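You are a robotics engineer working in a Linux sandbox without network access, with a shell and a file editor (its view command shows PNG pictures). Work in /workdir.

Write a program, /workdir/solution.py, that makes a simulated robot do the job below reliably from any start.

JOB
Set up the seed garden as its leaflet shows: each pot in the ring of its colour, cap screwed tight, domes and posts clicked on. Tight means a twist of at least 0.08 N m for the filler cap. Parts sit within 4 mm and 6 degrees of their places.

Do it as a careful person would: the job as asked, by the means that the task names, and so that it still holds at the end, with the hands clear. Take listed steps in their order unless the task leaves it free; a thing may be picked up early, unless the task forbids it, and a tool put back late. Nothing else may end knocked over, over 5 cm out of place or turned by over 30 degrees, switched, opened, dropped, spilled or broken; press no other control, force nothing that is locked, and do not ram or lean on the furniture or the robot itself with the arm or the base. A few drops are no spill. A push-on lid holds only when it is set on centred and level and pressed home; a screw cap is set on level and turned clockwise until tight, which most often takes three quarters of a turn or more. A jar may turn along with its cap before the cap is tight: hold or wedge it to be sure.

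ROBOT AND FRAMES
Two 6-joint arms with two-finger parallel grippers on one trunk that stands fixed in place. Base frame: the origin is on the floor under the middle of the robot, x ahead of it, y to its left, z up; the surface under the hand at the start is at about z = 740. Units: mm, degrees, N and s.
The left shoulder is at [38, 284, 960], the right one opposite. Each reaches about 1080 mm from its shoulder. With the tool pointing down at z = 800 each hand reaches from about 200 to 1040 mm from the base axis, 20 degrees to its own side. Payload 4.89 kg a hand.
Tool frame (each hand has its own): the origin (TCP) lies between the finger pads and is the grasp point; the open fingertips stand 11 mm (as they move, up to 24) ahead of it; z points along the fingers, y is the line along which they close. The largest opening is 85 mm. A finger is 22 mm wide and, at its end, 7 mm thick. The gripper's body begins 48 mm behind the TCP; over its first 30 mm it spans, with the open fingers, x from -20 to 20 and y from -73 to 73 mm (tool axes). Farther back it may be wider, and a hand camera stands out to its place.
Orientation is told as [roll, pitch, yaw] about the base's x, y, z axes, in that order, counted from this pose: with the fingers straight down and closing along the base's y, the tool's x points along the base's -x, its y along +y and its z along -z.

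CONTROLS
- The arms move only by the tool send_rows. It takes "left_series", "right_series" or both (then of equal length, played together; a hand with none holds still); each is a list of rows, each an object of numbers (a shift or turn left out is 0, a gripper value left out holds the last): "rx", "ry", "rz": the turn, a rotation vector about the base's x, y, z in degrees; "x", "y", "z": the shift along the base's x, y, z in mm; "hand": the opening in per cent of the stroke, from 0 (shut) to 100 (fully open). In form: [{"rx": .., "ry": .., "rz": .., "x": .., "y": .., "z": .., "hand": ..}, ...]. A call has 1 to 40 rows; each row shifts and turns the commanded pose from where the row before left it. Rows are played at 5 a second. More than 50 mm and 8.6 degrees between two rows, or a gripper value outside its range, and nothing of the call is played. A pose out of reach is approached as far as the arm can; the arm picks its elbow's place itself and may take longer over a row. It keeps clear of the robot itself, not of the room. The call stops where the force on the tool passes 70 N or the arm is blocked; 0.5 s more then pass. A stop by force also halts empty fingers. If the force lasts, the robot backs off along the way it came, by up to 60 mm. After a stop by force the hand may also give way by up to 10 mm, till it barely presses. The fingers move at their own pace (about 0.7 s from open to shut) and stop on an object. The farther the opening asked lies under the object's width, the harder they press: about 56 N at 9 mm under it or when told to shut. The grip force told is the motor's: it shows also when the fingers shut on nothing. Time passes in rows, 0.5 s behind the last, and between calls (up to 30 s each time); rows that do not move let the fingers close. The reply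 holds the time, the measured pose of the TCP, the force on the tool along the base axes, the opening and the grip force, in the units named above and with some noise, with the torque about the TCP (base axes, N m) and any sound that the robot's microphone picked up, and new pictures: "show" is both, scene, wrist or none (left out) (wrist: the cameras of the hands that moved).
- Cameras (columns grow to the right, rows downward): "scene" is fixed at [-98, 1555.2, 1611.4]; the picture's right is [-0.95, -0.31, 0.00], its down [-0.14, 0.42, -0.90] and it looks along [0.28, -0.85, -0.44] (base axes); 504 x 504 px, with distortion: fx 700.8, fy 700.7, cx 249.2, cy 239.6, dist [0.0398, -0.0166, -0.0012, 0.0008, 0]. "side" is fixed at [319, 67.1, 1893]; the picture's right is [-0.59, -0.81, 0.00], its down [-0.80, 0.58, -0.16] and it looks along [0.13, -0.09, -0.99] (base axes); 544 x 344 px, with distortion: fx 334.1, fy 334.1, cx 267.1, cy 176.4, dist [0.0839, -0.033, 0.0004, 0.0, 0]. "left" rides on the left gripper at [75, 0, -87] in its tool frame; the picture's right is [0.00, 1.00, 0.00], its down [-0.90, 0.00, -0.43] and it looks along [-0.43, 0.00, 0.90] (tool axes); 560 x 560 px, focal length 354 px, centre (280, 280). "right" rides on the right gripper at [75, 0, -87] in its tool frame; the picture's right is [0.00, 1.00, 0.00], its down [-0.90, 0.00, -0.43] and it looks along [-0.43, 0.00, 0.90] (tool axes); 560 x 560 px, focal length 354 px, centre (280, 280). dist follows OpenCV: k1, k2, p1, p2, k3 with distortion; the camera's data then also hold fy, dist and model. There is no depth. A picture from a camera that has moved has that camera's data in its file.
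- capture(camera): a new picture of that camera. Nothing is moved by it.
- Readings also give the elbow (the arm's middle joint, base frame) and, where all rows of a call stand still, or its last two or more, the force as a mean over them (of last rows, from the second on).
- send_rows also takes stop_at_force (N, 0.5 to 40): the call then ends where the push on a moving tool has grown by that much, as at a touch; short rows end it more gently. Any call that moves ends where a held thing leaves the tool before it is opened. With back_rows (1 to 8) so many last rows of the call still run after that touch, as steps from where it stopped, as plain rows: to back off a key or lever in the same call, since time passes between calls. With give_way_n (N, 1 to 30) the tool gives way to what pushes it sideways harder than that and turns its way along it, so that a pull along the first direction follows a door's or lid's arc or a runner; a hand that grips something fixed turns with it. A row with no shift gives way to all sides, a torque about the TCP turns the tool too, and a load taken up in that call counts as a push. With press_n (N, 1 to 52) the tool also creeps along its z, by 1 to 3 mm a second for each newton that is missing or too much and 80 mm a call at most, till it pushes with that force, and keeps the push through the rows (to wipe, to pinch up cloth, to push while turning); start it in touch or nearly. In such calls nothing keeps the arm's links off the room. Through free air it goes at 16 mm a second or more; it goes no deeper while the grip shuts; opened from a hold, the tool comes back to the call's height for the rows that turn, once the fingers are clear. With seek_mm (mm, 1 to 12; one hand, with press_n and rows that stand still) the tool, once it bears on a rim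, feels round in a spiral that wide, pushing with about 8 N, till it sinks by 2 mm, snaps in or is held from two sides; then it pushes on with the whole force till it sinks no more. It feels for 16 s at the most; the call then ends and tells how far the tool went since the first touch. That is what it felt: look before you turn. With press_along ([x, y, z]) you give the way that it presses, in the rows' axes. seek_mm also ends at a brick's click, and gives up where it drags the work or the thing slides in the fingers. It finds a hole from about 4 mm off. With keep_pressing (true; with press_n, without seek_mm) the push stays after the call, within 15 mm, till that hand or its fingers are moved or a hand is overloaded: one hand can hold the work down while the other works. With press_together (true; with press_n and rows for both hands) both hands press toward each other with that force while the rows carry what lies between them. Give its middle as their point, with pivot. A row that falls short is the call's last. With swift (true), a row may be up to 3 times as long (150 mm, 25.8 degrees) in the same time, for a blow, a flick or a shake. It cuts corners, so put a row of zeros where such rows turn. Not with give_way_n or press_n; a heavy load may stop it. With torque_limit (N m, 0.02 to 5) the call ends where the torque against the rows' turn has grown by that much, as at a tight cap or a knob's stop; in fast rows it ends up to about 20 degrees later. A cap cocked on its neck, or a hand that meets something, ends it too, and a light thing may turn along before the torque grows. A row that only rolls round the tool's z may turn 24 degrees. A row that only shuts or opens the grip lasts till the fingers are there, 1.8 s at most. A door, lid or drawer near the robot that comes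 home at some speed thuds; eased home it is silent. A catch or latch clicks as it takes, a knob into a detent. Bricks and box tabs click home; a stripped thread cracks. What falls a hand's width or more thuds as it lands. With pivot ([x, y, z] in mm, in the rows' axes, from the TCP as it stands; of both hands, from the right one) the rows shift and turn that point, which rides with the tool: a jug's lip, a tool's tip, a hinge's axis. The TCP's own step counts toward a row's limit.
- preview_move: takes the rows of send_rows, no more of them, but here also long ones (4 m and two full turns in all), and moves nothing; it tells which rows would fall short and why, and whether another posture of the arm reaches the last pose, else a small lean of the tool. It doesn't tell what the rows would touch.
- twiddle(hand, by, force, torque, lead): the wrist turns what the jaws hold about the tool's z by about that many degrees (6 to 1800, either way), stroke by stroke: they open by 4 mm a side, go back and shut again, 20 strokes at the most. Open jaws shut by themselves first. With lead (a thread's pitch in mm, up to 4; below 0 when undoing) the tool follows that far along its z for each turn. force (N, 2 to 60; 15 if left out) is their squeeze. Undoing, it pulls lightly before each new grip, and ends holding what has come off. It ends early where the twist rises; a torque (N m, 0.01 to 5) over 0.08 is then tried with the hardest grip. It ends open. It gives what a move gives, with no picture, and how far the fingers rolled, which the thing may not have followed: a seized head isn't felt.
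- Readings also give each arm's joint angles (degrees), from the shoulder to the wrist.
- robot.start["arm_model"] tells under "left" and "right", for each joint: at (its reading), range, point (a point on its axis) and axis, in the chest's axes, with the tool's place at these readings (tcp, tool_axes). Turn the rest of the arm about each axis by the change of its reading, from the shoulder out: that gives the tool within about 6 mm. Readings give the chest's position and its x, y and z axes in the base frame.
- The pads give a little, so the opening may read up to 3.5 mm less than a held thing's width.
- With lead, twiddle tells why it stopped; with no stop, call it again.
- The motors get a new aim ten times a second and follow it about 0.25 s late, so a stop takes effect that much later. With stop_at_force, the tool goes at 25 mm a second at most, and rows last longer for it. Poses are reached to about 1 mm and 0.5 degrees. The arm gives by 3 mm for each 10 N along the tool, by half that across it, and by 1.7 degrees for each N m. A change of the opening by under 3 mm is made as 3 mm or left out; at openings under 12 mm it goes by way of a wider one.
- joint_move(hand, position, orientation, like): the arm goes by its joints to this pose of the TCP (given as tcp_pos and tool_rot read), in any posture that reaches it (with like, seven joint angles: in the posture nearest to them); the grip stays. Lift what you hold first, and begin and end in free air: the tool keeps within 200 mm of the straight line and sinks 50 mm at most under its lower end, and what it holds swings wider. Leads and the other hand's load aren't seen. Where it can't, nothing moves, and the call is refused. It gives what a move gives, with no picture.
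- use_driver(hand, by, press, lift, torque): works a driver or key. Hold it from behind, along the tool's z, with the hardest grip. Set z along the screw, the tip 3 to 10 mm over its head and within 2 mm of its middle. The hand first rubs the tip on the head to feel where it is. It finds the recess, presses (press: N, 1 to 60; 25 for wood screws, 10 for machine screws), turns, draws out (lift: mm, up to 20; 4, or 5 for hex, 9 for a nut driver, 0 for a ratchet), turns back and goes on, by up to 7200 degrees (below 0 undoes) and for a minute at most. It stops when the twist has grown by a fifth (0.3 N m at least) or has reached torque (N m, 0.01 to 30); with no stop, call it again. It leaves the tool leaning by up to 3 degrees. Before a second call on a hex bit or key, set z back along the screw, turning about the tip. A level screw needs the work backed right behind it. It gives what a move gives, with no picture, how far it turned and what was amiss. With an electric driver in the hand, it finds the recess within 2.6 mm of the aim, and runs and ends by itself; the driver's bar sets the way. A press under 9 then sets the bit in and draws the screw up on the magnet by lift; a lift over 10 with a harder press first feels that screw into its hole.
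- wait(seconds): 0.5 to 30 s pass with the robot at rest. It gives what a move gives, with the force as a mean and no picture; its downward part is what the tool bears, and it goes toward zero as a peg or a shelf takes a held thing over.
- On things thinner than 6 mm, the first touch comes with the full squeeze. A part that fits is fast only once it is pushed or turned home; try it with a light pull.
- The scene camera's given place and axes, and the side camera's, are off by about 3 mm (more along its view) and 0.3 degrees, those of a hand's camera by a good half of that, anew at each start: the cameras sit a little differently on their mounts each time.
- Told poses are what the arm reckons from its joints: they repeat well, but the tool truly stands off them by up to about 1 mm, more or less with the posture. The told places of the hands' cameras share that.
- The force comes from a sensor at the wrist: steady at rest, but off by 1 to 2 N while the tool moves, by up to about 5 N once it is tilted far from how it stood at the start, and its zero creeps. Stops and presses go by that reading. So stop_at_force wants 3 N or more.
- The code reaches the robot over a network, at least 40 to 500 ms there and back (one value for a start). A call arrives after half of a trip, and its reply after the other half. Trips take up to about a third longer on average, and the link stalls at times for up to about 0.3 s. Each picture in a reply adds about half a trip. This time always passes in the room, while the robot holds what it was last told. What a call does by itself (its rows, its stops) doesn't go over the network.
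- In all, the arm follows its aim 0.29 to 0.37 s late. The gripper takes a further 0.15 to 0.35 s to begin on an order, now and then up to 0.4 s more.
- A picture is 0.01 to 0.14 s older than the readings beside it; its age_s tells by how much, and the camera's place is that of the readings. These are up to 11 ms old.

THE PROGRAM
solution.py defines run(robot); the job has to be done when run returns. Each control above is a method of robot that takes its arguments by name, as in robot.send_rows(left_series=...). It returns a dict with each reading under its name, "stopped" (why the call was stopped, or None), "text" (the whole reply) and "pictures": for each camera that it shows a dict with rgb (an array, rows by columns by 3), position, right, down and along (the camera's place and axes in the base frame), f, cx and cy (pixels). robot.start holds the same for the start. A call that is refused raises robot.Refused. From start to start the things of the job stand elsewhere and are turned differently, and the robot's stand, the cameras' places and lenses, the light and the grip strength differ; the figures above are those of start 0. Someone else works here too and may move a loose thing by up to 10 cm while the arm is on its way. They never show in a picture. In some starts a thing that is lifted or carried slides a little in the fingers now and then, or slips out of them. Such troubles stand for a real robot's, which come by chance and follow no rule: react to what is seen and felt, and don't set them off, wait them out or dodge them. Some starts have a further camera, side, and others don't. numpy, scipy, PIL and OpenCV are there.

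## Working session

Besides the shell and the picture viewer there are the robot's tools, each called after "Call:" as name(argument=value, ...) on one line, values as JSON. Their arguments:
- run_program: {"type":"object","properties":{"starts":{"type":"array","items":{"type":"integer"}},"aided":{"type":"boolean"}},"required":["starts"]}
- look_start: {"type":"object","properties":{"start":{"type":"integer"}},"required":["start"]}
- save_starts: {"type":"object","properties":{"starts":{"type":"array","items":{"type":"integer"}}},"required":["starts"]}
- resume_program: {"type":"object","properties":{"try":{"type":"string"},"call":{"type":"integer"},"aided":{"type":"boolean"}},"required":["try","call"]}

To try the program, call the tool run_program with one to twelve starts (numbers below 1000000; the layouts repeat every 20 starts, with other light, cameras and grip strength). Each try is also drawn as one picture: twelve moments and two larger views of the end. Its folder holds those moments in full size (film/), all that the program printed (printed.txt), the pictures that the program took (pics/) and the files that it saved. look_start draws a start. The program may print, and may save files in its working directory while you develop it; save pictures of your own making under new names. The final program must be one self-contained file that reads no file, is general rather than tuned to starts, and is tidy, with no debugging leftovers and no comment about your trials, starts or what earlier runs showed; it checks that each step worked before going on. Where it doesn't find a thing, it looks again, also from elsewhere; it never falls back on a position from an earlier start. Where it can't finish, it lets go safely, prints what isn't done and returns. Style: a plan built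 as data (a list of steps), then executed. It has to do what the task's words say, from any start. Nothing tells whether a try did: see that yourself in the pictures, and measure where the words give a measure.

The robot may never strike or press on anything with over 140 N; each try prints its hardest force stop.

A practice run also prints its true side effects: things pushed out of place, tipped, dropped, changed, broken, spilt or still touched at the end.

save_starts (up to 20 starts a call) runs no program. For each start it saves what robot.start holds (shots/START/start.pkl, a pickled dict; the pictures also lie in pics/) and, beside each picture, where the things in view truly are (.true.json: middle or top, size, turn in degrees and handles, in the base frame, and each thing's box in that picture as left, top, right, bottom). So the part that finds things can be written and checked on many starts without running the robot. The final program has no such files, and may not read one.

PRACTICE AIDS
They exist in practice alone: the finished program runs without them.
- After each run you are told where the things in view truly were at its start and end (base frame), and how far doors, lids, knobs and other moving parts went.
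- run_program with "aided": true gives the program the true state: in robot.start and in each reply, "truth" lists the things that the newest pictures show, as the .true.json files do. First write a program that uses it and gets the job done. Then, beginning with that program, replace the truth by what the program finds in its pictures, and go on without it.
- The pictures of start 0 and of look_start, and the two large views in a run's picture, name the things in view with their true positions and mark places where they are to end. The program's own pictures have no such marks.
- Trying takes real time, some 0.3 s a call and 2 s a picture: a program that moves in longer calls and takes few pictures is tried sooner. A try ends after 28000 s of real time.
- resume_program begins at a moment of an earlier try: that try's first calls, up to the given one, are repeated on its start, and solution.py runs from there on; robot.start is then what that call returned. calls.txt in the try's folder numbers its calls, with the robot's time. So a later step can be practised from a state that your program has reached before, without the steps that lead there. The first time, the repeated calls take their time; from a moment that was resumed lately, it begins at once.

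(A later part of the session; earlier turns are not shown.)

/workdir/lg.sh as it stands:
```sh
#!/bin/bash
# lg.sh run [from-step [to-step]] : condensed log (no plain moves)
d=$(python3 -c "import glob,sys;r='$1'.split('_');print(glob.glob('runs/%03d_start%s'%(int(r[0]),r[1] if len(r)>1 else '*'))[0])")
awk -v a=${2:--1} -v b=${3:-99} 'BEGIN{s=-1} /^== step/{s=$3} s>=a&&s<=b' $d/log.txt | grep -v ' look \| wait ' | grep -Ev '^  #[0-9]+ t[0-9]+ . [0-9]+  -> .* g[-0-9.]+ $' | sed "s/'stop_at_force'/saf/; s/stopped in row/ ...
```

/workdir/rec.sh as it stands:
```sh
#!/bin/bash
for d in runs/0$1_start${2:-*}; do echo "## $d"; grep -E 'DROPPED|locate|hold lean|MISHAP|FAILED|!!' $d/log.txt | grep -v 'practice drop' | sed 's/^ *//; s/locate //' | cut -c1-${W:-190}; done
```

```bash
cd /workdir && for r in 36_3 36_7 35_3 35_10 35_4; do echo "## $r"; W=200 ./lg.sh $r 2 2 | grep -E "press_n|follow deck|\[44.0\]|\[22.0\]" | sed "s/{'press_n': \([0-9]*\).*} ->/p\1/" | cut -c1-150; done; ls runs/036_start10/pics | sed -n 20,60p | tr '\n' ' '
```

```text
## 36_3
  #107 t244 l 3 [22.0] -> [344.6 364.1 775.8] [0.4 0.0 -0.2] F[0.3 -0.3 0.1] T[0.040 0.050 0.020] w34.1 g45.5 
     follow deck [111] 1.00 [519.0 143.7 818.8] h-87.2 l0.0 d[-0.6 -0.1 0.0]  TRUE[0 0 -0] tilt0
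  #122 t267 l 9 p5 [556.2 79.6 859.0] [0.4 0.5 -78.2] F[-1.2 0.4 4.6] T[0.040 0.070 0.020] w34.1 g45.8 
  #123 t269 l 3 [44.0] -> [556.2 79.6 859.0] [0.4 0.5 -78.2] F[0.1 -0.1 0.1] T[0.040 0.050 0.000] w43.7 g0.1 
     follow deck [125] 0.99 [519.0 144.1 818.8] h-87.2 l0.0 d[-0.0 0.4 0.0]  TRUE[0 -0 -0] tilt0
  #128 t281 l 3 [22.0] -> [556.3 79.4 859.1] [-0.1 0.2 82.2] F[-0.1 -0.1 -0.0] T[-0.030 0.020 0.000] w33.5 g45.8 
  #132 t295 l 40 p10 [556.6 79.8 857.7] [-0.1 -0.2 -77.8] F[-1.7 0.8 9.0] T[0.050 0.120 0.040] w33.5 g46.1 
  #133 t297 l 3 [44.0] -> [556.6 79.8 857.7] [-0.1 -0.2 -77.8] F[0.2 -0.3 -0.2] T[0.020 0.010 0.020] w43.7 g0.1 
     follow deck [136] 0.99 [519.5 144.2 818.8] h-87.2 l0.0 d[0.5 0.1 0.0]  TRUE[1 -0 -0] tilt0
  #139 t310 l 3 [22.0] -> [557.4 79.3 858.9] [-0.2 0.1 81.9] F[0.1 -0.5 -0.1] T[0.070 -0.020 0.020] w34.1 g45.9 
  #143 t316 l 40 p10 [555.5 79.5 854.0] [0.1 0.4 72.5] F[-1.1 0.6 -0.2] T[-0.030 -0.090 0.000] w34.1 g45.4 row 4: the torque grew by th
  #144 t317 l 2 p12 [555.0 79.6 852.9] [-0.5 0.2 71.3] F[-5.4 2.0 14.2] T[0.110 -0.120 0.030] w33.5 g45.4 
  #148 t322 l 2 p12 [555.3 79.5 852.9] [-0.4 0.2 69.7] F[-3.1 1.7 11.4] T[-0.020 -0.130 0.000] w33.5 g45.9 
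  #152 t327 l 2 p12 [555.4 79.4 852.8] [-0.3 0.2 68.2] F[-4.2 1.7 13.3] T[0.030 -0.190 0.020] w33.5 g45.5 
  #156 t332 l 2 p12 [555.8 79.3 852.8] [-0.2 0.3 66.5] F[-4.4 -0.8 12.8] T[-0.040 -0.150 0.030] w33.5 g45.8 
  #160 t337 l 2 p12 [555.9 79.4 852.6] [-0.2 0.2 65.6] F[-2.9 1.2 11.3] T[0.060 0.050 0.110] w33.5 g46.0 
  #164 t342 l 2 p12 [556.0 79.3 852.6] [-0.1 0.2 64.1] F[-2.8 1.2 13.8] T[0.090 0.160 0.140] w33.5 g45.5 
  #168 t347 l 2 p12 [556.1 79.3 852.6] [-0.1 0.2 62.6] F[-2.2 1.3 11.7] T[0.030 0.160 0.110] w33.5 g45.9 
  #172 t352 l 2 p12 [556.2 79.3 852.6] [-0.1 0.2 60.9] F[-3.3 -1.4 11.5] T[0.040 0.090 0.160] w33.5 g46.0 
  #176 t359 l 3 [44.0] -> [556.2 79.5 851.2] [-0.2 0.2 60.8] F[-0.6 -0.4 7.7] T[0.120 0.060 0.010] w42.5 g0.8 
     follow deck [179] 0.82 [524.0 147.8 818.8] h-93.3 l0.0 d[4.6 3.6 0.0]  TRUE[-0 0 -0] tilt0
  #182 t369 l 3 [22.0] -> [554.4 80.1 859.2] [0.2 0.2 82.0] F[0.2 -0.2 -0.1] T[0.020 0.060 0.010] w33.2 g45.6 
  #186 t382 l 40 p10 [554.4 79.7 857.7] [0.3 0.1 -78.1] F[-1.9 0.8 9.6] T[0.090 0.110 0.040] w33.2 g46.2 
  #187 t384 l 3 [44.0] -> [554.4 79.7 857.7] [0.3 0.1 -78.1] F[0.1 -0.3 -0.1] T[0.060 0.040 0.010] w44.0 g0.0 
     follow deck [190] 0.82 [524.5 147.9 818.8] h-93.4 l0.0 d[0.4 0.2 0.0]  TRUE[1 0 -0] tilt0
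  #193 t398 l 3 [22.0] -> [554.3 79.7 858.9] [-0.2 0.0 82.2] F[0.3 0.0 0.2] T[-0.080 0.050 0.010] w33.5 g46.5 
  #197 t410 l 40 p10 [554.4 79.9 857.8] [-0.1 -0.1 -61.7] F[0.1 -0.2 0.9] T[-0.010 -0.040 -0.040] w33.5 g45.7 row 37: the torque grew b
  #198 t412 l 2 p12 [554.4 79.9 857.8] [-0.1 -0.1 -62.7] F[-3.0 1.3 13.7] T[0.070 0.150 0.120] w33.5 g45.7 
  #202 t417 l 2 p12 [554.5 79.9 857.8] [-0.1 -0.1 -64.0] F[-2.4 0.7 11.7] T[0.110 0.130 0.110] w33.5 g46.0 
  #206 t422 l 2 p12 [554.6 79.9 857.7] [-0.1 -0.2 -65.6] F[-2.1 1.1 11.5] T[0.070 0.160 0.120] w33.5 g46.0 
  #210 t427 l 2 p12 [554.7 79.8 857.7] [-0.1 -0.2 -67.0] F[-2.4 0.9 11.6] T[0.060 0.140 0.160] w33.5 g45.8 
  #214 t432 l 3 [44.0] -> [554.8 80.0 852.7] [-0.1 -0.2 -67.5] F[-0.6 0.2 2.9] T[-0.020 0.040 0.000] w44.3 g0.0 
     follow deck [220] 0.92 [524.5 147.6 818.8] h-93.0 l0.0 d[0.6 -0.4 0.0]  TRUE[0 0 -0] tilt0
     follow deck [228] 0.99 [523.9 147.6 818.8] h-92.9 l0.0 d[-0.8 0.1 0.0]  TRUE[1 0 -0] tilt0
## 36_7
  #117 t241 l 3 [22.0] -> [342.0 274.7 775.3] [-0.3 0.1 -0.1] F[0.8 -0.7 0.1] T[0.190 0.120 0.060] w34.1 g53.2 
     follow deck [121] 0.99 [507.7 45.9 819.0] h-89.9 l0.0 d[-0.2 -0.4 0.0]  TRUE[0 0 -0] tilt0
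  #132 t261 l 9 p5 [542.2 -20.0 858.6] [-0.1 0.8 -81.2] F[0.1 0.8 4.4] T[-0.010 0.150 0.010] w34.1 g52.6 
  #133 t263 l 3 [44.0] -> [542.2 -20.0 858.6] [-0.1 0.8 -81.2] F[0.6 0.1 0.1] T[-0.010 0.110 0.000] w43.6 g0.1 
     follow deck [135] 0.98 [508.6 46.2 819.0] h-90.0 l0.0 d[0.9 0.3 0.0]  TRUE[-1 -0 -0] tilt0
  #138 t274 l 3 [22.0] -> [542.1 -19.9 859.0] [-0.3 -0.2 82.1] F[0.1 -0.2 0.0] T[0.020 -0.030 -0.010] w32.8 g51.3 
  #142 t286 l 40 p10 [542.6 -19.7 857.5] [-0.2 -0.3 -77.6] F[-0.6 -1.8 10.6] T[0.120 0.160 0.020] w32.8 g51.4 
  #143 t288 l 3 [44.0] -> [542.6 -19.7 857.6] [-0.2 -0.3 -77.6] F[0.5 -0.3 -0.0] T[0.040 0.070 0.010] w43.6 g0.0 
     follow deck [146] 0.97 [508.5 46.1 819.0] h-89.8 l0.0 d[-0.1 -0.1 0.0]  TRUE[0 -0 -0] tilt0
  #149 t300 l 3 [22.0] -> [542.2 -19.5 859.1] [0.0 0.3 81.6] F[0.3 0.1 -0.4] T[0.010 0.080 0.000] w33.7 g52.4 
  #153 t313 l 40 p10 [543.7 -19.5 855.0] [-0.3 -0.1 -78.2] F[1.1 3.5 10.7] T[-0.150 0.500 0.030] w33.7 g52.5 
  #154 t315 l 3 [44.0] -> [543.8 -19.5 855.0] [-0.3 -0.1 -78.3] F[0.5 1.0 -0.0] T[-0.130 0.050 0.010] w43.6 g0.1 
     follow deck [157] 0.83 [508.6 43.1 819.0] h-88.4 l0.0 d[0.1 -2.9 0.0]  TRUE[0 -0 -0] tilt0
  #160 t327 l 3 [22.0] -> [543.9 -21.7 858.8] [0.1 -0.2 81.7] F[0.4 0.1 0.0] T[-0.020 0.070 0.010] w34.1 g52.9 
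  #164 t340 l 40 p10 [544.4 -22.4 857.7] [0.2 -0.2 -70.0] F[1.0 0.6 0.7] T[-0.060 0.060 -0.040] w34.1 g52.6 row 39: the torque grew by 
  #165 t341 l 2 p12 [544.3 -22.4 857.7] [0.2 -0.2 -71.3] F[-2.4 3.3 16.1] T[0.000 0.240 0.110] w34.1 g52.5 
  #169 t345 l 2 p12 [544.4 -22.4 857.7] [0.2 -0.2 -72.7] F[-1.3 2.4 11.3] T[-0.010 0.220 0.110] w34.1 g53.1 
  #173 t350 l 2 p12 [544.5 -22.5 857.6] [0.2 -0.3 -74.1] F[-1.7 2.2 10.9] T[0.020 0.170 0.130] w34.1 g52.4 
  #177 t354 l 2 p12 [544.5 -22.5 857.6] [0.2 -0.3 -75.4] F[-1.7 2.1 11.2] T[0.040 0.190 0.130] w34.1 g52.3 
  #181 t359 l 2 p12 [544.6 -22.6 857.6] [0.2 -0.3 -77.2] F[-1.9 1.8 11.4] T[0.100 0.170 0.140] w34.1 g53.2 
  #185 t363 l 2 p12 [544.6 -22.6 857.6] [0.2 -0.4 -78.5] F[-2.5 2.2 13.4] T[0.070 0.150 0.150] w34.1 g52.6 
  #189 t368 l 3 [44.0] -> [544.5 -22.1 852.5] [0.2 -0.1 -78.8] F[0.1 0.6 3.1] T[-0.010 0.140 0.010] w43.6 g0.2 
     follow deck [195] 0.91 [508.5 42.3 819.0] h-87.9 l0.0 d[0.5 -0.8 0.0]  TRUE[1 -0 -0] tilt0
     follow deck [203] 0.99 [508.6 41.9 819.0] h-87.9 l0.0 d[0.0 -0.2 0.0]  TRUE[0 0 -0] tilt0
## 35_3
  #107 t246 l 3 [22.0] -> [344.7 364.2 775.9] [0.0 0.2 0.1] F[-0.2 -0.3 -0.1] T[0.060 0.010 0.020] w34.1 g45.7 
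     follow deck [111] 1.00 [518.3 142.7 819.0] h-85.6 l0.0 d[0.1 0.4 0.0]  TRUE[-0 0 -0] tilt0
  #122 t268 l 10 p5 [557.5 79.8 859.0] [0.0 0.9 -80.6] F[-0.8 0.3 4.3] T[-0.020 0.050 0.050] w34.1 g45.5 
  #123 t271 l 3 [44.0] -> [557.5 79.8 859.0] [0.0 0.9 -80.6] F[0.1 -0.3 0.0] T[-0.010 -0.020 0.020] w43.7 g0.1 
     follow deck [125] 0.99 [518.3 143.2 819.0] h-85.6 l0.0 d[0.0 0.4 0.0]  TRUE[-0 -0 -0] tilt0
  #128 t283 l 3 [22.0] -> [557.4 79.3 858.7] [0.1 -0.1 82.0] F[0.5 -0.1 -0.4] T[0.060 0.080 -0.010] w33.2 g44.9 
  #132 t299 l 40 p10 [557.4 79.8 857.5] [0.2 -0.2 -77.8] F[-2.3 1.1 9.4] T[0.040 0.050 0.020] w33.2 g44.5 
  #133 t302 l 3 [44.0] -> [557.4 79.8 857.6] [0.2 -0.2 -77.8] F[0.2 -0.1 -0.1] T[0.020 0.050 0.000] w43.7 g0.1 
     follow deck [136] 0.99 [518.6 143.0 819.0] h-85.6 l0.0 d[0.3 -0.2 0.0]  TRUE[0 0 -0] tilt0
  #139 t315 l 3 [22.0] -> [557.5 79.8 859.2] [0.0 0.0 81.9] F[0.1 -0.4 -0.1] T[0.080 0.010 0.030] w33.5 g45.7 
  #143 t328 l 40 p10 [557.5 79.3 857.8] [0.1 -0.1 -78.2] F[0.6 -0.1 10.5] T[0.070 0.120 0.040] w33.5 g45.4 
  #144 t330 l 3 [44.0] -> [557.5 79.3 857.9] [0.1 0.0 -78.3] F[0.5 -0.5 -0.0] T[0.100 0.050 0.020] w43.7 g0.1 
     follow deck [147] 0.97 [518.6 142.9 819.0] h-85.6 l0.0 d[0.0 -0.1 0.0]  TRUE[0 0 -0] tilt0
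  #150 t344 l 3 [22.0] -> [557.6 79.3 858.5] [0.0 0.2 82.1] F[-0.8 -0.3 0.0] T[0.030 -0.030 0.000] w33.5 g45.7 
  #154 t360 l 40 p10 [557.9 79.3 857.3] [0.0 0.1 -75.8] F[0.3 -0.3 0.0] T[0.040 0.080 -0.050] w33.5 g45.4 row 40: the torque grew by th
  #155 t362 l 2 p12 [557.9 79.2 857.2] [0.0 0.1 -77.1] F[-3.8 2.0 15.6] T[0.040 0.180 0.090] w33.5 g46.2 
  #159 t367 l 2 p12 [558.0 79.2 857.2] [0.0 0.0 -78.4] F[-3.5 1.7 13.9] T[0.050 0.110 0.080] w33.5 g46.3 
  #163 t372 l 2 p12 [558.0 79.2 857.2] [0.0 0.0 -79.8] F[-2.9 1.3 11.3] T[0.050 0.100 0.100] w33.5 g45.7 
  #167 t377 l 2 p12 [558.1 79.1 857.2] [0.1 0.0 -81.3] F[-2.9 1.7 11.4] T[0.020 0.090 0.090] w33.5 g45.9 
  #171 t382 l 2 p12 [558.2 79.1 857.2] [0.1 -0.1 -82.7] F[-3.5 1.5 13.8] T[0.070 0.100 0.100] w33.5 g45.8 
  #175 t387 l 2 p12 [558.2 79.1 857.2] [0.1 -0.1 -84.2] F[-3.0 1.0 12.0] T[0.080 0.100 0.110] w33.5 g45.8 
  #179 t392 l 2 p12 [558.3 79.0 857.2] [0.1 -0.1 -85.7] F[-3.1 1.0 11.3] T[0.070 0.090 0.120] w33.5 g46.0 
  #183 t398 l 3 [44.0] -> [558.1 79.3 851.6] [0.1 -0.2 -86.2] F[-0.5 0.1 2.3] T[0.010 0.000 0.030] w44.3 g0.0 
     follow deck [189] 0.99 [519.6 142.2 819.0] h-85.6 l0.0 d[-0.2 -2.4 0.0]  TRUE[-1 -0 -0] tilt0
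     follow deck [197] 0.99 [519.1 142.2 819.0] h-85.5 l0.0 d[-0.2 -0.1 0.0]  TRUE[-0 -0 -0] tilt0
## 35_10
  #108 t229 l 3 [22.0] -> [319.5 316.9 775.8] [-0.3 0.1 0.0] F[-0.5 -0.5 1.2] T[0.080 -0.040 0.010] w34.0 g43.8 
     follow deck [112] 1.00 [489.5 92.9 818.9] h-89.0 l0.0 d[-0.0 -0.4 0.0]  TRUE[1 0 -0] tilt0
  #125 t252 l 9 p5 [524.9 27.8 859.0] [-0.3 0.5 -80.2] F[-0.8 0.5 5.2] T[0.040 0.060 0.030] w34.0 g44.0 
  #126 t254 l 3 [44.0] -> [524.9 27.8 859.0] [-0.3 0.5 -80.2] F[0.0 -0.4 0.7] T[0.070 0.010 0.010] w44.0 g0.2 
     follow deck [128] 1.00 [489.4 93.4 818.9] h-89.0 l0.0 d[-0.1 0.5 0.0]  TRUE[-0 -0 -0] tilt0
  #131 t265 l 3 [22.0] -> [524.2 28.0 858.7] [0.1 -0.2 81.8] F[-0.2 -0.6 0.5] T[0.060 -0.010 -0.010] w33.2 g42.2 
  #135 t277 l 40 p10 [525.0 27.1 856.3] [-0.1 -0.3 -77.9] F[-1.9 -1.5 10.6] T[0.120 0.100 -0.010] w33.2 g43.0 
  #136 t279 l 3 [44.0] -> [525.0 27.1 856.4] [-0.1 -0.2 -77.9] F[-0.4 -0.6 0.4] T[0.080 -0.060 -0.020] w43.5 g0.1 
     follow deck [139] 0.99 [492.1 93.6 818.9] h-90.7 l0.0 d[2.7 0.2 0.0]  TRUE[-0 0 -0] tilt0
  #142 t292 l 3 [22.0] -> [524.9 26.6 859.4] [0.3 0.0 82.3] F[-0.6 -0.2 0.5] T[0.020 -0.040 0.010] w33.7 g43.9 
  #146 t304 l 40 p10 [525.0 27.1 856.9] [0.3 0.1 -77.7] F[-1.5 0.4 9.6] T[0.110 0.150 0.020] w33.7 g43.6 
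  #147 t306 l 3 [44.0] -> [525.0 27.1 856.9] [0.3 0.1 -77.7] F[0.4 -0.7 0.6] T[0.070 0.070 0.010] w43.5 g0.0 
     follow deck [150] 0.99 [491.0 92.9 818.9] h-89.9 l0.0 d[-1.1 -0.7 0.0]  TRUE[0 0 -0] tilt0
  #153 t318 l 3 [22.0] -> [524.6 26.8 858.4] [-0.3 -0.2 81.7] F[-0.3 -0.3 0.9] T[0.020 0.010 0.010] w33.7 g43.8 
  #157 t332 l 40 p10 [524.8 26.8 856.7] [-0.2 -0.2 -77.9] F[-1.2 -2.1 11.0] T[0.150 0.050 0.050] w33.7 g43.6 
  #158 t334 l 3 [44.0] -> [524.7 26.8 856.8] [-0.2 -0.2 -77.9] F[-0.3 -0.5 0.6] T[0.080 -0.040 0.010] w44.4 g0.0 
     follow deck [161] 0.83 [490.4 92.6 818.9] h-90.0 l0.0 d[-0.5 -0.3 0.0]  TRUE[-0 0 -0] tilt0
  #164 t346 l 3 [22.0] -> [525.1 26.5 859.1] [-0.1 0.2 81.8] F[-0.8 -0.4 0.9] T[0.050 -0.120 0.000] w33.2 g43.2 
  #168 t351 l 40 p10 [525.1 26.6 859.1] [-0.1 0.2 73.1] F[0.4 -0.3 1.5] T[0.090 0.090 -0.060] w33.2 g43.3 row 3: the torque grew by the
  #169 t352 l 2 p12 [525.1 26.6 859.0] [-0.1 0.2 72.3] F[-3.1 1.8 14.5] T[0.110 0.110 0.110] w33.2 g43.1 
  #173 t356 l 2 p12 [525.2 26.5 859.0] [-0.1 0.1 70.7] F[-2.1 1.0 9.5] T[0.080 0.060 0.100] w33.2 g43.6 
  #177 t361 l 2 p12 [525.2 26.5 859.0] [-0.1 0.1 69.2] F[-2.1 1.7 12.5] T[0.040 0.140 0.120] w33.2 g43.1 
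  #181 t366 l 3 [44.0] -> [525.1 26.8 854.0] [-0.1 0.1 68.7] F[-0.3 0.0 3.0] T[0.040 0.060 0.000] w44.0 g0.1 
     follow deck [187] 0.91 [490.5 93.1 818.9] h-89.7 l0.0 d[-0.1 0.7 0.0]  TRUE[0 -0 -0] tilt0
     follow deck [195] 1.00 [491.1 92.6 818.9] h-89.7 l0.0 d[0.3 -0.1 0.0]  TRUE[-0 0 -0] tilt0
## 35_4
  #115 t298 l 3 [22.0] -> [345.9 269.8 775.2] [0.2 0.0 0.1] F[-1.0 -0.6 0.0] T[0.170 -0.130 0.030] w34.0 g57.3 
     follow deck [119] 1.00 [514.1 42.5 818.6] h-89.6 l0.0 d[0.2 0.1 0.0]  TRUE[-0 1 -0] tilt0
  #132 t322 l 9 p5 [548.7 -22.9 857.6] [0.2 0.0 -80.4] F[-3.0 3.2 4.8] T[0.100 -0.120 0.020] w33.7 g57.4 
  #133 t325 l 3 [44.0] -> [548.7 -22.9 857.7] [0.2 0.0 -80.4] F[-1.0 -0.3 0.2] T[0.120 -0.120 0.000] w44.5 g0.1 
     follow deck [135] 0.99 [514.5 42.6 818.6] h-89.7 l0.0 d[0.5 0.1 0.0]  TRUE[0 0 -0] tilt0
  #138 t337 l 3 [22.0] -> [549.0 -23.6 858.6] [0.2 0.2 81.9] F[-0.4 -0.8 -0.1] T[0.070 -0.040 0.020] w33.7 g55.6 
  #142 t349 l 40 p10 [548.9 -23.2 857.3] [0.2 0.1 -78.0] F[-2.9 1.5 11.0] T[0.060 -0.050 0.040] w33.7 g56.1 
  #143 t352 l 3 [44.0] -> [548.8 -23.1 857.3] [0.2 0.1 -78.0] F[-0.7 -0.2 -0.1] T[0.030 -0.130 0.010] w43.9 g0.1 
     follow deck [146] 0.95 [514.5 42.4 818.6] h-89.8 l0.0 d[-0.0 -0.1 0.0]  TRUE[0 1 -0] tilt0
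  #149 t365 l 3 [22.0] -> [548.9 -23.5 859.2] [0.1 0.0 82.0] F[-0.6 0.1 0.0] T[-0.040 -0.070 0.010] w34.0 g58.0 
  #153 t378 l 40 p10 [548.9 -23.5 857.9] [0.1 -0.3 -77.8] F[-1.6 -1.4 10.4] T[0.050 0.030 0.030] w34.0 g57.9 
  #154 t380 l 3 [44.0] -> [548.9 -23.5 857.9] [0.1 -0.2 -77.8] F[-0.1 -0.5 -0.0] T[0.100 0.000 0.000] w43.6 g0.0 
     follow deck [157] 0.97 [514.7 42.5 818.6] h-89.7 l0.0 d[0.2 0.1 0.0]  TRUE[0 1 -0] tilt0
  #160 t393 l 3 [22.0] -> [548.9 -24.1 858.9] [0.0 0.3 81.7] F[-0.4 -0.5 -0.1] T[0.090 -0.070 0.000] w33.7 g57.7 
  #164 t407 l 40 p10 [549.4 -23.1 857.3] [0.1 0.2 -78.0] F[-0.9 4.6 8.3] T[0.070 -0.010 0.050] w33.7 g57.7 
  #165 t409 l 3 [44.0] -> [549.3 -23.1 857.4] [0.1 0.2 -78.0] F[-0.6 -0.4 -0.2] T[0.070 -0.090 -0.010] w43.6 g0.0 
     follow deck [168] 0.99 [515.0 42.3 818.6] h-89.7 l0.0 d[0.3 -0.2 0.0]  TRUE[0 -0 -0] tilt0
  #171 t423 l 3 [22.0] -> [549.7 -22.8 858.4] [-0.1 0.1 82.0] F[-0.3 -0.1 -0.5] T[0.070 -0.030 -0.010] w34.0 g57.2 
  #175 t428 l 40 p10 [549.9 -22.7 858.3] [-0.1 0.1 72.8] F[-0.5 0.6 0.0] T[-0.020 -0.070 -0.090] w34.0 g57.1 row 3: the torque grew by 
  #176 t429 l 2 p12 [549.9 -22.7 858.2] [-0.1 0.1 71.7] F[-4.2 2.8 17.2] T[0.110 0.090 0.130] w34.0 g57.7 
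  #180 t434 l 2 p12 [550.0 -22.8 858.2] [-0.1 0.1 70.3] F[-3.5 2.0 12.7] T[0.100 0.010 0.110] w34.0 g58.2 
  #184 t439 l 2 p12 [550.1 -22.8 858.2] [-0.1 0.1 68.9] F[-3.7 2.0 13.0] T[0.100 -0.010 0.140] w34.0 g58.1 
  #188 t445 l 3 [44.0] -> [550.3 -23.0 852.1] [-0.1 0.1 68.3] F[-1.0 0.2 3.2] T[0.070 0.000 0.010] w43.6 g0.1 
     follow deck [194] 1.00 [515.3 41.8 818.6] h-89.4 l0.0 d[0.2 -1.0 0.0]  TRUE[1 0 -0] tilt0
     follow deck [202] 1.00 [515.5 41.6 818.6] h-89.4 l0.0 d[0.1 0.0 0.0]  TRUE[0 0 -0] tilt0
026_left.png 029_left.json 029_left.png 033_left.json 033_left.png 036_left.json 036_left.png 040_left.json 040_left.png 044_left.json 044_left.png 054_left.json 054_left.png 057_left.json 057_left.png 061_left.json 061_left.png 065_left.json 065_left.png 069_left.json 069_left.png 076_left.json 076_left.png 081_left.json 081_left.png 088_left.json 088_left.png 091_left.json 091_left.png 095_left.json 095_left.png 098_left.json 098_left.png 105_left.json 105_left.png 109_left.json 109_left.png 116_left.json 116_left.png 119_left.json 119_left.png 
```

```bash
cd /workdir && cat show.py; cat caps.py; cat runs/036_start10/calls.txt | sed -n 150,160p
```

```text
"""show.py RUN out size ncols n[c|r|p]...   c=crop to fits, r=raw, p=all parts, z=zoom raw round fits"""
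from dev import *
from PIL import Image
SH={s.name:s for s in [v for v in list(globals().values()) if isinstance(v,Shape)]+list(POTS.values())}
SH.update({**{k: v for k, v in list(globals().items()) if isinstance(v, Shape)}, **{f'{k}[{c}]': s for k, v in list(globals().items()) if isinstance(v, dict) and k!='SH' for c, s in v.items() if isinstance(s, Shape)}})
SH.update({'L:'+k: v.toppled for k, v in list(SH.items()) if v.round and all(isinstance(c, Cone) for c in v.solids)})
def views(run):
    D=pickle.load(open(run+'/views.pkl','rb')); fs=sorted((f for f in glob.glob(run+'/pics/*.png') if ('left' in f or 'right' in f) and not os.path.basename(f).startswith('000')),key=lambda f:int(os.path.basename(f).split('_')[0]))
    fs=fs[len(fs)-len(D['views']):]
    for d,f in zip(D['views'],fs): d['file']=f
    return {d['n']:d for d in D['views']},D['fits']
N=shift(75.08,0,-87.1); N[:3,:3]=Rotation.from_matrix(np.array([[0,1,0],[-.9026,0,-.4305],[-.4305,0,.9026]]).T).as_matrix()
def mk(d,rig=None):
    p=dict(f=d['f'],cx=d['mid'][0]+.5,cy=d['mid'][1]+.5,rgb=np.array(Image.open(d['file']).convert('RGB')))
    if 'rig' in d: rig=Rig(**(rig or d['rig']))
    else: rig=Rig(inverse(d['tool'])@d['told']@(d['mount'] if rig is None else rig),white=d['white'])
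    v=View(p,rig,d['tool'],d['w']); v.p=p; v.n=d['n']; v.parts=[Thing(SH[n],P) for n,P,_ in d['parts']]; v.d=d; return v
def runof(r): return r if '/' in r else glob.glob(f'runs/{int(r.split("_")[0]):03d}_start{r.split("_")[1] if "_" in r else "*"}')[0]
if __name__=='__main__':
    run,out,size,nc=runof(sys.argv[1]),sys.argv[2],int(sys.argv[3]),int(sys.argv[4]); V,F=views(run); ims=[]
    for a in sys.argv[5:]:
        n=int(a.rstrip('crpz')); fs=[f for f in F if n in f[0]]; v=mk(V[n],fs[-1][4] if fs else None)
        th=[Thing(SH[f[1]],f[2],f[3]) for f in fs]
        oth=[p for p in v.parts if all(p.shape.solids is not t.shape.solids or length(origin(p.pose)-origin(t.pose))>25 for t in th)]
        if 'p' in a: oth=v.parts; th=[t for t in oth if t.shape.edges]
        ims.append(overlay(v,[] if 'r' in a else th,oth,size,'c' in a or 'z' in a,label=f'{n} '+' '.join(f'{t.shape.name[:6]} {t.score:.2f}' for t in th[:3]),dots='z' not in a))
    sheet(ims,out,nc)
import re,glob,sys,numpy as np
for d in sorted(sum([glob.glob(f'runs/{int(r):03d}_start*') for r in sys.argv[1:]],[])):
    L=open(d+'/log.txt').read(); m=re.search(r'== step 2 .*?(?=== step 3|== end)',L,re.S)
    if not m: continue
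    out=[];last=None;tot=0;seat=None
    for l in m[0].split('\n'):
        f=re.search(r'follow deck .*? \[[\d. -]+ ([\d.]+)\] h',l)
        if f and seat is None: seat=float(f[1])+11.8+25.6
        g=re.search(r'-> \[(.*?)\] \[(.*?)\] F\[(.*?)\] T\[(.*?)\]',l)
        if 'MISHAP' in l: out.append('MISHAP')
        if not g or ' wait ' in l: continue
        p,r,F,T=(np.array(x.split(),float) for x in g.groups())
        if 'TOUCH' in l and not out: out.append(f'touch {p[2]-seat:+.1f}')
        if 'press_n' in l and seat:
            tot+=last[1][2]-r[2]
            if 'torque_limit' in l: out.append(f'{tot:.0f}:{last[0][2]-seat:+.1f}>{p[2]-seat:+.1f}'+('!' if 'the torque' in l else '')+f'(m{np.hypot(*T[:2]):.1f})')
            else: fin=(p[2]-seat,T[2])
        last=(p,r)
    print(d[5:].replace('_start','_'),' '.join(out),f'| {tot:.0f} {fin[0]:+.1f} T{fin[1]:.2f}')
150 315.9 s send_rows
151 317.0 s wait
152 318.2 s wait
153 319.3 s wait
154 329.5 s send_rows
155 330.6 s send_rows
156 331.7 s wait
157 332.8 s wait
158 334.0 s wait
159 335.1 s send_rows
160 336.3 s wait
```

```bash
cd /workdir && ./rec.sh 36
```

```text
## runs/036_start10
DROPPED float 9
float [44, 47, 50] 82s 0.96 [538 323 792] l0 az0 TRUE[-0 -1 -2] tilt0; 0.49 [538 323 809] l0 az0; 0.31 [539 349 846] l0 az0
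hold lean 0 [] hand tilt 4 yaw -90 room 14
MISHAP the tank is not where it was
MISHAP the cap did not find its seat
MISHAP the place of the deck is out of reach
MISHAP the place of the deck is out of reach
FAILED
DROPPED post 1 14
post [273, 276, 279] 80s 0.46 [436 97 819] l0 az0; 0.42 [435 125 838] l0 az0; 0.38 [435 118 850] l0 az0
post [282, 285, 288] 9s 0.57 [447 89 823] l147 az-88; 0.49 [436 74 832] l0 az0; 0.48 [446 78 823] l156 az-85
hold lean 102 [((0, 0, 110), 102, 0)] hand tilt 45 yaw -90 room 3
MISHAP the fingers did not close on the post 1
post [300, 303, 306] 84s 0.06 [351 166 744] l90 az-89; 0.05 [351 166 744] l90 az91
post [309, 312, 315] 83s 0.46 [435 130 860] l145 az-45; 0.39 [439 134 855] l26 az170; 0.28 [348 154 780] l97 az-88
post [318, 321, 324] 7s 0.36 [449 146 872] l33 az-90; 0.35 [451 124 852] l169 az77; 0.32 [450 108 879] l24 az96
post [327, 330, 333] 84s 0.33 [527 401 839] l26 az-151; 0.25 [450 282 897] l159 az-72; 0.24 [539 388 818] l158 az0
post [336, 339, 342] 85s 0.33 [498 134 809] l23 az-140; 0.25 [331 51 778] l89 az-89; 0.22 [451 51 797] l134 az93
post [345, 348, 351] 85s 0.33 [546 137 829] l0 az0; 0.25 [560 126 829] l0 az0; 0.27 [546 122 893] l0 az0
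MISHAP the post 1 is nowhere to be seen
FAILED
## runs/036_start12
DROPPED float 13
float [44, 47, 50] 78s 0.69 [849 192 753] l88 az171 TRUE[-1 -0 1] tilt88; 0.48 [847 192 761] l105 az171; 0.29 [871 191 777] l17 az156
float [55, 60, 63] 7s 0.69 [848 193 754] l86 az171 TRUE[0 -1 0] tilt88; 0.53 [848 194 757] l98 az175; 0.48 [847 192 762] l107 az170
hold lean 90 [((0, 0, 72), 90, 0)] hand tilt 8 yaw -8 room 9
MISHAP the left hand met something on its way down
float [76, 79, 82] 39s 0.68 [848 192 753] l88 az171 TRUE[0 -0 1] tilt88; 0.54 [848 193 757] l98 az173; 0.34 [699 355 798] l16 az-100
float [85, 88, 91] 6s 0.68 [848 193 754] l88 az171 TRUE[1 -1 -0] tilt88; 0.40 [846 193 761] l112 az170; 0.34 [847 194 757] l110 az-178
hold lean 90 [((0, 0, 72), 90, 6)] hand tilt 5 yaw -9 room 12
MISHAP the float had to be brought into the open first
float [110, 113, 116] 39s 0.78 [779 294 760] l98 az45 TRUE[-0 -1 -0] tilt98; 0.61 [779 297 766] l115 az40; 0.38 [759 275 789] l0 az0
float [119, 122, 125] 8s 0.76 [779 295 760] l98 az45 TRUE[-0 -1 -0] tilt98; 0.44 [780 297 763] l114 az40; 0.30 [775 279 786] l37 az17
hold lean 48 [((0, 0, 72), 48, 0)] hand tilt 50 yaw 45 room 9
MISHAP the float had to be brought into the open first
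FAILED
MISHAP the deck did not find its seat
MISHAP the deck did not find its seat
MISHAP the deck did not find its seat
FAILED
MISHAP the lamp bar does not sit in its place
## runs/036_start3
DROPPED float 8
float [44, 47, 50] 81s 0.96 [564 375 791] l0 az0 TRUE[-0 0 -2] tilt0; 0.62 [564 375 808] l0 az0; 0.34 [564 362 793] l30 az-89
DROPPED yellow pot 11
yellow pot [294, 297, 300] 11s 0.81 [593 -24 768] l80 az-48 TRUE[-1 0 -1] tilt80; 0.67 [591 -26 774] l105 az-41; 0.60 [590 -26 779] l116 az-37
yellow pot [303, 306, 309] 7s 0.83 [592 -25 767] l79 az-48 TRUE[-0 1 -0] tilt80; 0.35 [594 -24 774] l102 az-54; 0.33 [592 -27 780] l123 az-41
MISHAP the yellow pot has been moved
hold lean 78 [((0, 0, 66.5), 78, 0)] hand tilt 27 yaw -53 room 6
MISHAP the yellow pot had to be brought into the open first
MISHAP the deck is not where it was
MISHAP the yellow pot did not find its seat
MISHAP the yellow pot did not find its seat
FAILED
MISHAP the right hand met something on its way down
DROPPED green pot 12
green pot [567, 570, 573] 11s 0.76 [473 -55 778] l53 az-114 TRUE[1 0 -1] tilt54; 0.53 [473 -55 779] l107 az-108; 0.57 [472 -57 773] l36 az-119
green pot [576, 579, 582] 8s 0.72 [473 -55 777] l54 az-114 TRUE[1 0 -0] tilt54; 0.51 [471 -63 770] l20 az-124; 0.43 [468 -66 768] l0 az0
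hold lean 12 [((0, 0, 66.5), 12, 0)] hand tilt 43 yaw -104 room 4
MISHAP the green pot had to be brought into the open first
sponge [769, 772, 775] 12s 0.85 [357 -165 783] l13 az131 TRUE[0 0 1] tilt12; 0.79 [352 -159 784] l0 az0; 0.47 [346 -170 786] l24 az61
sponge [778, 781, 784] 7s 0.71 [352 -159 784] l0 az0 TRUE[5 -5 0] tilt12; 0.68 [358 -166 783] l16 az126; 0.49 [357 -154 781] l12 az-134
MISHAP the sponge 3 has been moved
DROPPED sponge 1 12
sponge [798, 801, 804] 16s 0.65 [469 -50 772] l61 az-115 TRUE[0 0 -1] tilt65; 0.55 [469 -53 764] l112 az-110; 0.44 [469 -48 774] l33 az-119
sponge [807, 810, 813] 8s 0.69 [469 -50 772] l61 az-115 TRUE[0 0 -1] tilt65; 0.48 [468 -54 770] l108 az-108; 0.47 [467 -53 777] l118 az-107
hold lean 0 [((0, 0, 73), 0, 6)] hand tilt 61 yaw -120 room 5
MISHAP the sponge 1 had to be brought into the open first
MISHAP the sponge 3 does not sit in its place
sponge [998, 1001, 1004] 13s 0.68 [494 194 858] l88 az-32 TRUE[-0 0 -1] tilt87; 0.47 [495 194 858] l94 az156; 0.45 [495 193 859] l108 az144
sponge [1007, 1010, 1013] 7s 0.69 [494 194 858] l87 az-32 TRUE[-0 -0 -1] tilt87; 0.47 [495 194 859] l112 az147; 0.44 [495 194 858] l94 az139
hold lean 36 [((0, 0, 73), 36, 0)] hand tilt 51 yaw -33 room 6
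MISHAP the sponge 3 had to be brought into the open first
sponge [1033, 1036, 1039] 9s 0.95 [585 413 784] l0 az0 TRUE[-1 -0 -1] tilt0; 0.51 [584 412 821] l176 az22; 0.45 [582 428 787] l31 az-79
DROPPED dome 1 10
dome [1106, 1109, 1112] 8s 0.94 [388 -171 784] l0 az0 TRUE[1 1 -1] tilt0; 0.88 [388 -170 778] l178 az173; 0.52 [388 -168 780] l125 az96
dome [1115, 1118, 1121] 6s 0.94 [388 -171 783] l0 az0 TRUE[1 1 -0] tilt0; 0.87 [388 -171 778] l178 az-143; 0.48 [388 -170 788] l31 az-95
DROPPED dome 3 13
dome [1162, 1165, 1168] 10s 0.95 [504 -48 773] l83 az-104 TRUE[1 5 -3] tilt90; 0.88 [505 -42 771] l93 az75; 0.59 [504 -45 774] l39 az78
dome [1171, 1174, 1177] 7s 0.78 [505 -42 771] l94 az75 TRUE[0 -1 -1] tilt90; 0.72 [504 -47 774] l82 az-106; 0.62 [504 -47 774] l39 az-113
hold lean 90 [((0, 0, 26.5), 90, 0)] hand tilt 6 yaw 75 room 6
MISHAP the dome 3 had to be brought into the open first
MISHAP the right arm was stopped in row 17 (right hand): the arm was blocked (forearm on something outside); the commanded pose is now the measured one
MISHAP the right arm was stopped in row 17 (right hand): the arm was blocked (forearm on something outside); the commanded pose is now the measured one
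FAILED
MISHAP the right arm was stopped in row 8 (right hand): the arm was blocked (forearm on something outside); the commanded pose is now the measured one
MISHAP the right hand met something on its way down
MISHAP the right hand met something on its way down
MISHAP the right hand met something on its way down
FAILED
MISHAP the right arm fell short of its goal
MISHAP the place of the dome 3 is out of reach
MISHAP the place of the dome 3 is out of reach
MISHAP the place of the dome 3 is out of reach
FAILED
MISHAP the right arm fell short of its goal
MISHAP the right arm was stopped in row 14 (right hand): the arm was blocked; the commanded pose is now the measured one
MISHAP the right arm was stopped in row 14 (right hand): the arm was blocked (forearm on something outside); the commanded pose is now the measured one
MISHAP the right arm was stopped in row 14 (right hand): the arm was blocked (forearm on something outside); the commanded pose is now the measured one
FAILED
MISHAP the right arm fell short of its goal
MISHAP the right arm fell short of its goal
MISHAP the right arm fell short of its goal
MISHAP the right arm fell short of its goal
FAILED
MISHAP the right arm fell short of its goal
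## runs/036_start7
DROPPED float 7
float [44, 47, 50] 82s 0.93 [563 276 790] l0 az0 TRUE[0 0 -1] tilt0; 0.58 [563 276 807] l0 az0; 0.35 [563 288 793] l30 az87
MISHAP the deck has been moved
DROPPED sponge 1 12
sponge [338, 341, 344] 18s 0.82 [470 -173 779] l84 az-95 TRUE[-0 0 -1] tilt86; 0.66 [470 -173 778] l111 az-94; 0.65 [469 -183 805] l147 az-93
sponge [347, 350, 353] 8s 0.68 [470 -173 779] l83 az-96 TRUE[0 0 -1] tilt86; 0.62 [470 -167 772] l143 az-93; 0.49 [469 -177 795] l125 az-94
hold lean 48 [((0, 0, 73), 48, 6)] hand tilt 35 yaw 87 room 4
MISHAP the sponge 1 had to be brought into the open first
sponge [389, 392, 403] 7s 0.95 [513 370 784] l0 az0 TRUE[-1 0 -1] tilt0; 0.46 [517 378 784] l18 az-114; 0.45 [516 364 786] l13 az123
DROPPED sponge 2 16
sponge [448, 451, 454] 12s 0.93 [463 -83 863] l0 az0 TRUE[-0 -0 -1] tilt0; 0.55 [465 -66 870] l37 az-95; 0.55 [465 -90 864] l15 az103
DROPPED dome 2 14
dome [572, 575, 578] 13s 0.93 [536 -121 777] l49 az-92 TRUE[-43 64 80] tilt0; 0.90 [536 -117 773] l132 az89; 0.65 [533 -120 776] l69 az-167
dome [581, 584, 587] 7s 0.93 [536 -117 773] l133 az88 TRUE[-43 60 84] tilt0; 0.91 [536 -121 776] l46 az-91; 0.56 [536 -118 776] l25 az95
MISHAP there is no room to take hold of the dome 2
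dome [590, 593, 596] 12s 0.94 [536 -121 776] l51 az-92 TRUE[-43 64 81] tilt0; 0.84 [536 -117 773] l131 az88; 0.78 [535 -117 774] l0 az0
dome [599, 602, 605] 6s 0.87 [536 -121 776] l49 az-92 TRUE[-43 64 81] tilt0; 0.83 [536 -117 773] l131 az89; 0.43 [538 -119 775] l56 az-2
MISHAP there is no room to take hold of the dome 2
FAILED
DROPPED post 1 7
post [678, 681, 684] 76s 0.68 [412 275 829] l0 az0; 0.33 [427 277 826] l0 az0; 0.35 [357 132 831] l151 az-109
post [687, 690, 693] 11s 0.75 [413 275 829] l0 az0; 0.56 [413 275 815] l0 az0; 0.42 [413 275 814] l180 az93
DROPPED post 2 9
post [734, 737, 740] 87s 0.78 [489 263 829] l0 az0; 0.42 [585 145 854] l18 az-170; 0.35 [598 204 824] l159 az-6
post [743, 746, 749] 10s 0.76 [489 263 829] l0 az0; 0.33 [490 249 828] l13 az94; 0.35 [501 259 813] l170 az-16
MISHAP the lamp bar had to be brought into the open first
MISHAP the lamp bar had to be brought into the open first
MISHAP the lamp bar had to be brought into the open first
FAILED
```

```bash
cd /workdir && W=210 ./lg.sh 36_7 17 17 | head -50; grep -n "preview" runs/036_start7/log.txt | tail -8
```

```text
== step 17 lamp bar -> post 1  (call 773, real 2613s)
  #775 t1433 l 13 [60.0] -> [358.5 79.6 914.9] [-0.1 -0.1 -89.7] F[0.9 -0.2 -0.8] T[0.040 0.130 0.030] w60.1 g0.0 
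     follow lamp bar [776] 0.98 [357.5 46.7 750.8] h90.1 l0.0 d[-1.2 1.7 0.0]  TRUE[1 0 -1] tilt0
  #778 t1440 l 23 {saf: 6} -> [357.4 80.2 807.5] [-0.1 -0.1 -89.7] F[0.9 -0.4 -0.1] T[0.090 0.150 0.020] w60.1 g0.0 
     follow lamp bar [776, 779] 0.99 [357.4 46.7 750.8] h90.1 l0.0 d[-0.1 0.0 0.0]  TRUE[1 0 -1] tilt0
  #780 t1444 l 10 {saf: 6} -> [358.2 80.6 775.9] [-0.1 -0.1 -89.7] F[0.8 -0.7 0.3] T[0.130 0.130 0.020] w60.1 g0.0 
  #781 t1446 l 3 [28.0] -> [358.1 80.6 776.0] [-0.1 0.0 -89.7] F[0.5 -0.2 0.6] T[0.460 0.200 0.100] w40.0 g53.0 
  #782 t1447 l 4 {saf: 12} -> [358.9 78.7 777.5] [-0.1 0.0 -89.7] F[0.7 -0.5 -1.8] T[0.150 0.130 0.010] w40.0 g52.6 
  #783 t1449 l 3 [50.0] -> [358.9 78.8 777.9] [-0.1 0.0 -89.7] F[1.0 -0.8 -0.8] T[0.130 0.200 0.010] w49.9 g0.0 
  MISHAP the lamp bar had to be brought into the open first
== step 17 lamp bar -> post 1  (call 784, real 2643s)
     search lamp bar #787 z751 3.2s 0.99 [359 45 750]; 0.53 [359 -48 751]
  #789 t1462 l 14 [60.0] -> [359.2 79.0 915.2] [0.1 0.2 -90.0] F[0.4 -0.1 -0.1] T[0.070 0.080 0.020] w60.1 g0.1 
     follow lamp bar [790] 0.98 [358.8 45.3 750.8] h90.1 l0.0 d[-0.4 0.3 0.0]  TRUE[0 -0 -1] tilt0
  #792 t1470 l 23 {saf: 6} -> [358.9 79.0 807.6] [0.1 0.2 -90.0] F[0.9 -0.1 0.0] T[0.040 0.140 0.020] w60.1 g0.1 
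     follow lamp bar [790, 793] 0.98 [358.8 45.0 750.8] h90.1 l0.0 d[0.0 -0.2 0.0]  TRUE[0 -0 -1] tilt0
  #794 t1473 l 10 {saf: 6} -> [358.8 79.5 776.5] [0.1 0.2 -90.0] F[0.5 -0.1 -0.2] T[0.050 0.100 0.020] w60.1 g0.0 
  #795 t1475 l 3 [28.0] -> [358.8 79.5 776.6] [-0.3 0.1 -90.0] F[0.2 -0.1 0.6] T[0.820 0.030 0.190] w40.0 g52.6 
  #796 t1477 l 4 {saf: 12} -> [358.8 79.5 778.3] [-0.3 0.1 -90.0] F[0.5 -0.5 -1.7] T[0.140 0.100 0.000] w40.0 g52.5 
  #797 t1478 l 3 [50.0] -> [358.7 79.5 778.3] [-0.3 0.1 -90.0] F[0.8 -0.2 -0.4] T[0.030 0.160 -0.010] w49.9 g0.0 
  MISHAP the lamp bar had to be brought into the open first
== step 17 lamp bar -> post 1  (call 798, real 2682s)
     search lamp bar #801 z751 3.4s 1.00 [359 45 750]; 0.54 [359 -48 751]
  #803 t1492 l 14 [60.0] -> [358.5 78.9 915.1] [-0.1 -0.2 -89.9] F[1.0 0.1 0.1] T[0.000 0.140 0.010] w60.1 g0.1 
     follow lamp bar [804] 0.99 [358.7 45.6 750.8] h90.2 l0.0 d[-0.1 0.2 0.0]  TRUE[0 0 -1] tilt0
  #806 t1499 l 23 {saf: 6} -> [358.6 79.3 807.4] [-0.1 -0.2 -89.9] F[1.1 -0.4 -0.3] T[0.080 0.190 0.000] w60.1 g0.1 
     follow lamp bar [804, 807] 0.99 [358.6 45.5 750.8] h90.2 l0.0 d[-0.0 -0.1 0.0]  TRUE[0 1 -1] tilt0
  #808 t1503 l 10 {saf: 6} -> [358.5 79.4 776.4] [-0.1 -0.2 -89.9] F[0.6 0.0 0.1] T[0.010 0.110 0.010] w60.1 g0.1 
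  #809 t1505 l 3 [28.0] -> [358.3 79.4 776.6] [-0.1 -0.1 -89.9] F[0.4 0.1 0.4] T[0.460 0.190 0.180] w40.0 g52.3 
  #810 t1506 l 4 {saf: 12} -> [358.3 79.4 778.0] [-0.1 -0.1 -89.9] F[0.8 -0.2 -0.8] T[0.100 0.120 0.000] w40.0 g52.9 
  #811 t1508 l 3 [50.0] -> [358.3 79.4 778.1] [-0.1 -0.1 -89.9] F[0.7 -0.1 -0.5] T[0.030 0.070 0.000] w49.9 g0.1 
  MISHAP the lamp bar had to be brought into the open first
FAILED
== end real 2728s
423:     preview right hand would fall short: row 3, 4, 5, 6 (row 3: joint 3 at its end (1 is at the shoulder); short by 10.0 m
424:     preview right hand would fall short: row 2, 3, 4, 5 (row 2: joint 3 at its end (1 is at the shoulder); short by 17.0 m
425:     preview right hand would fall short: row 3, 4, 5 (row 3: joint 3 at its end (1 is at the shoulder); short by 5.0 mm an
426:     preview right hand would fall short: row 2, 3, 4, 5 (row 2: joint 3 at its end (1 is at the shoulder); short by 23.0 m
427:     preview right hand would fall short: row 4, 5, 6 (row 4: joint 3 at its end (1 is at the shoulder); short by 17.0 mm a
428:     preview right hand would fall short: row 2, 3, 4, 5 (row 2: joint 3 at its end (1 is at the shoulder); short by 30.0 m
429:     preview right hand would fall short: row 4, 5, 6 (row 4: joint 3 at its end (1 is at the shoulder); short by 6.0 mm an
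430:     preview right hand would fall short: row 2, 3, 4, 5 (row 2: joint 3 at its end (1 is at the shoulder); short by 38.0 m
```

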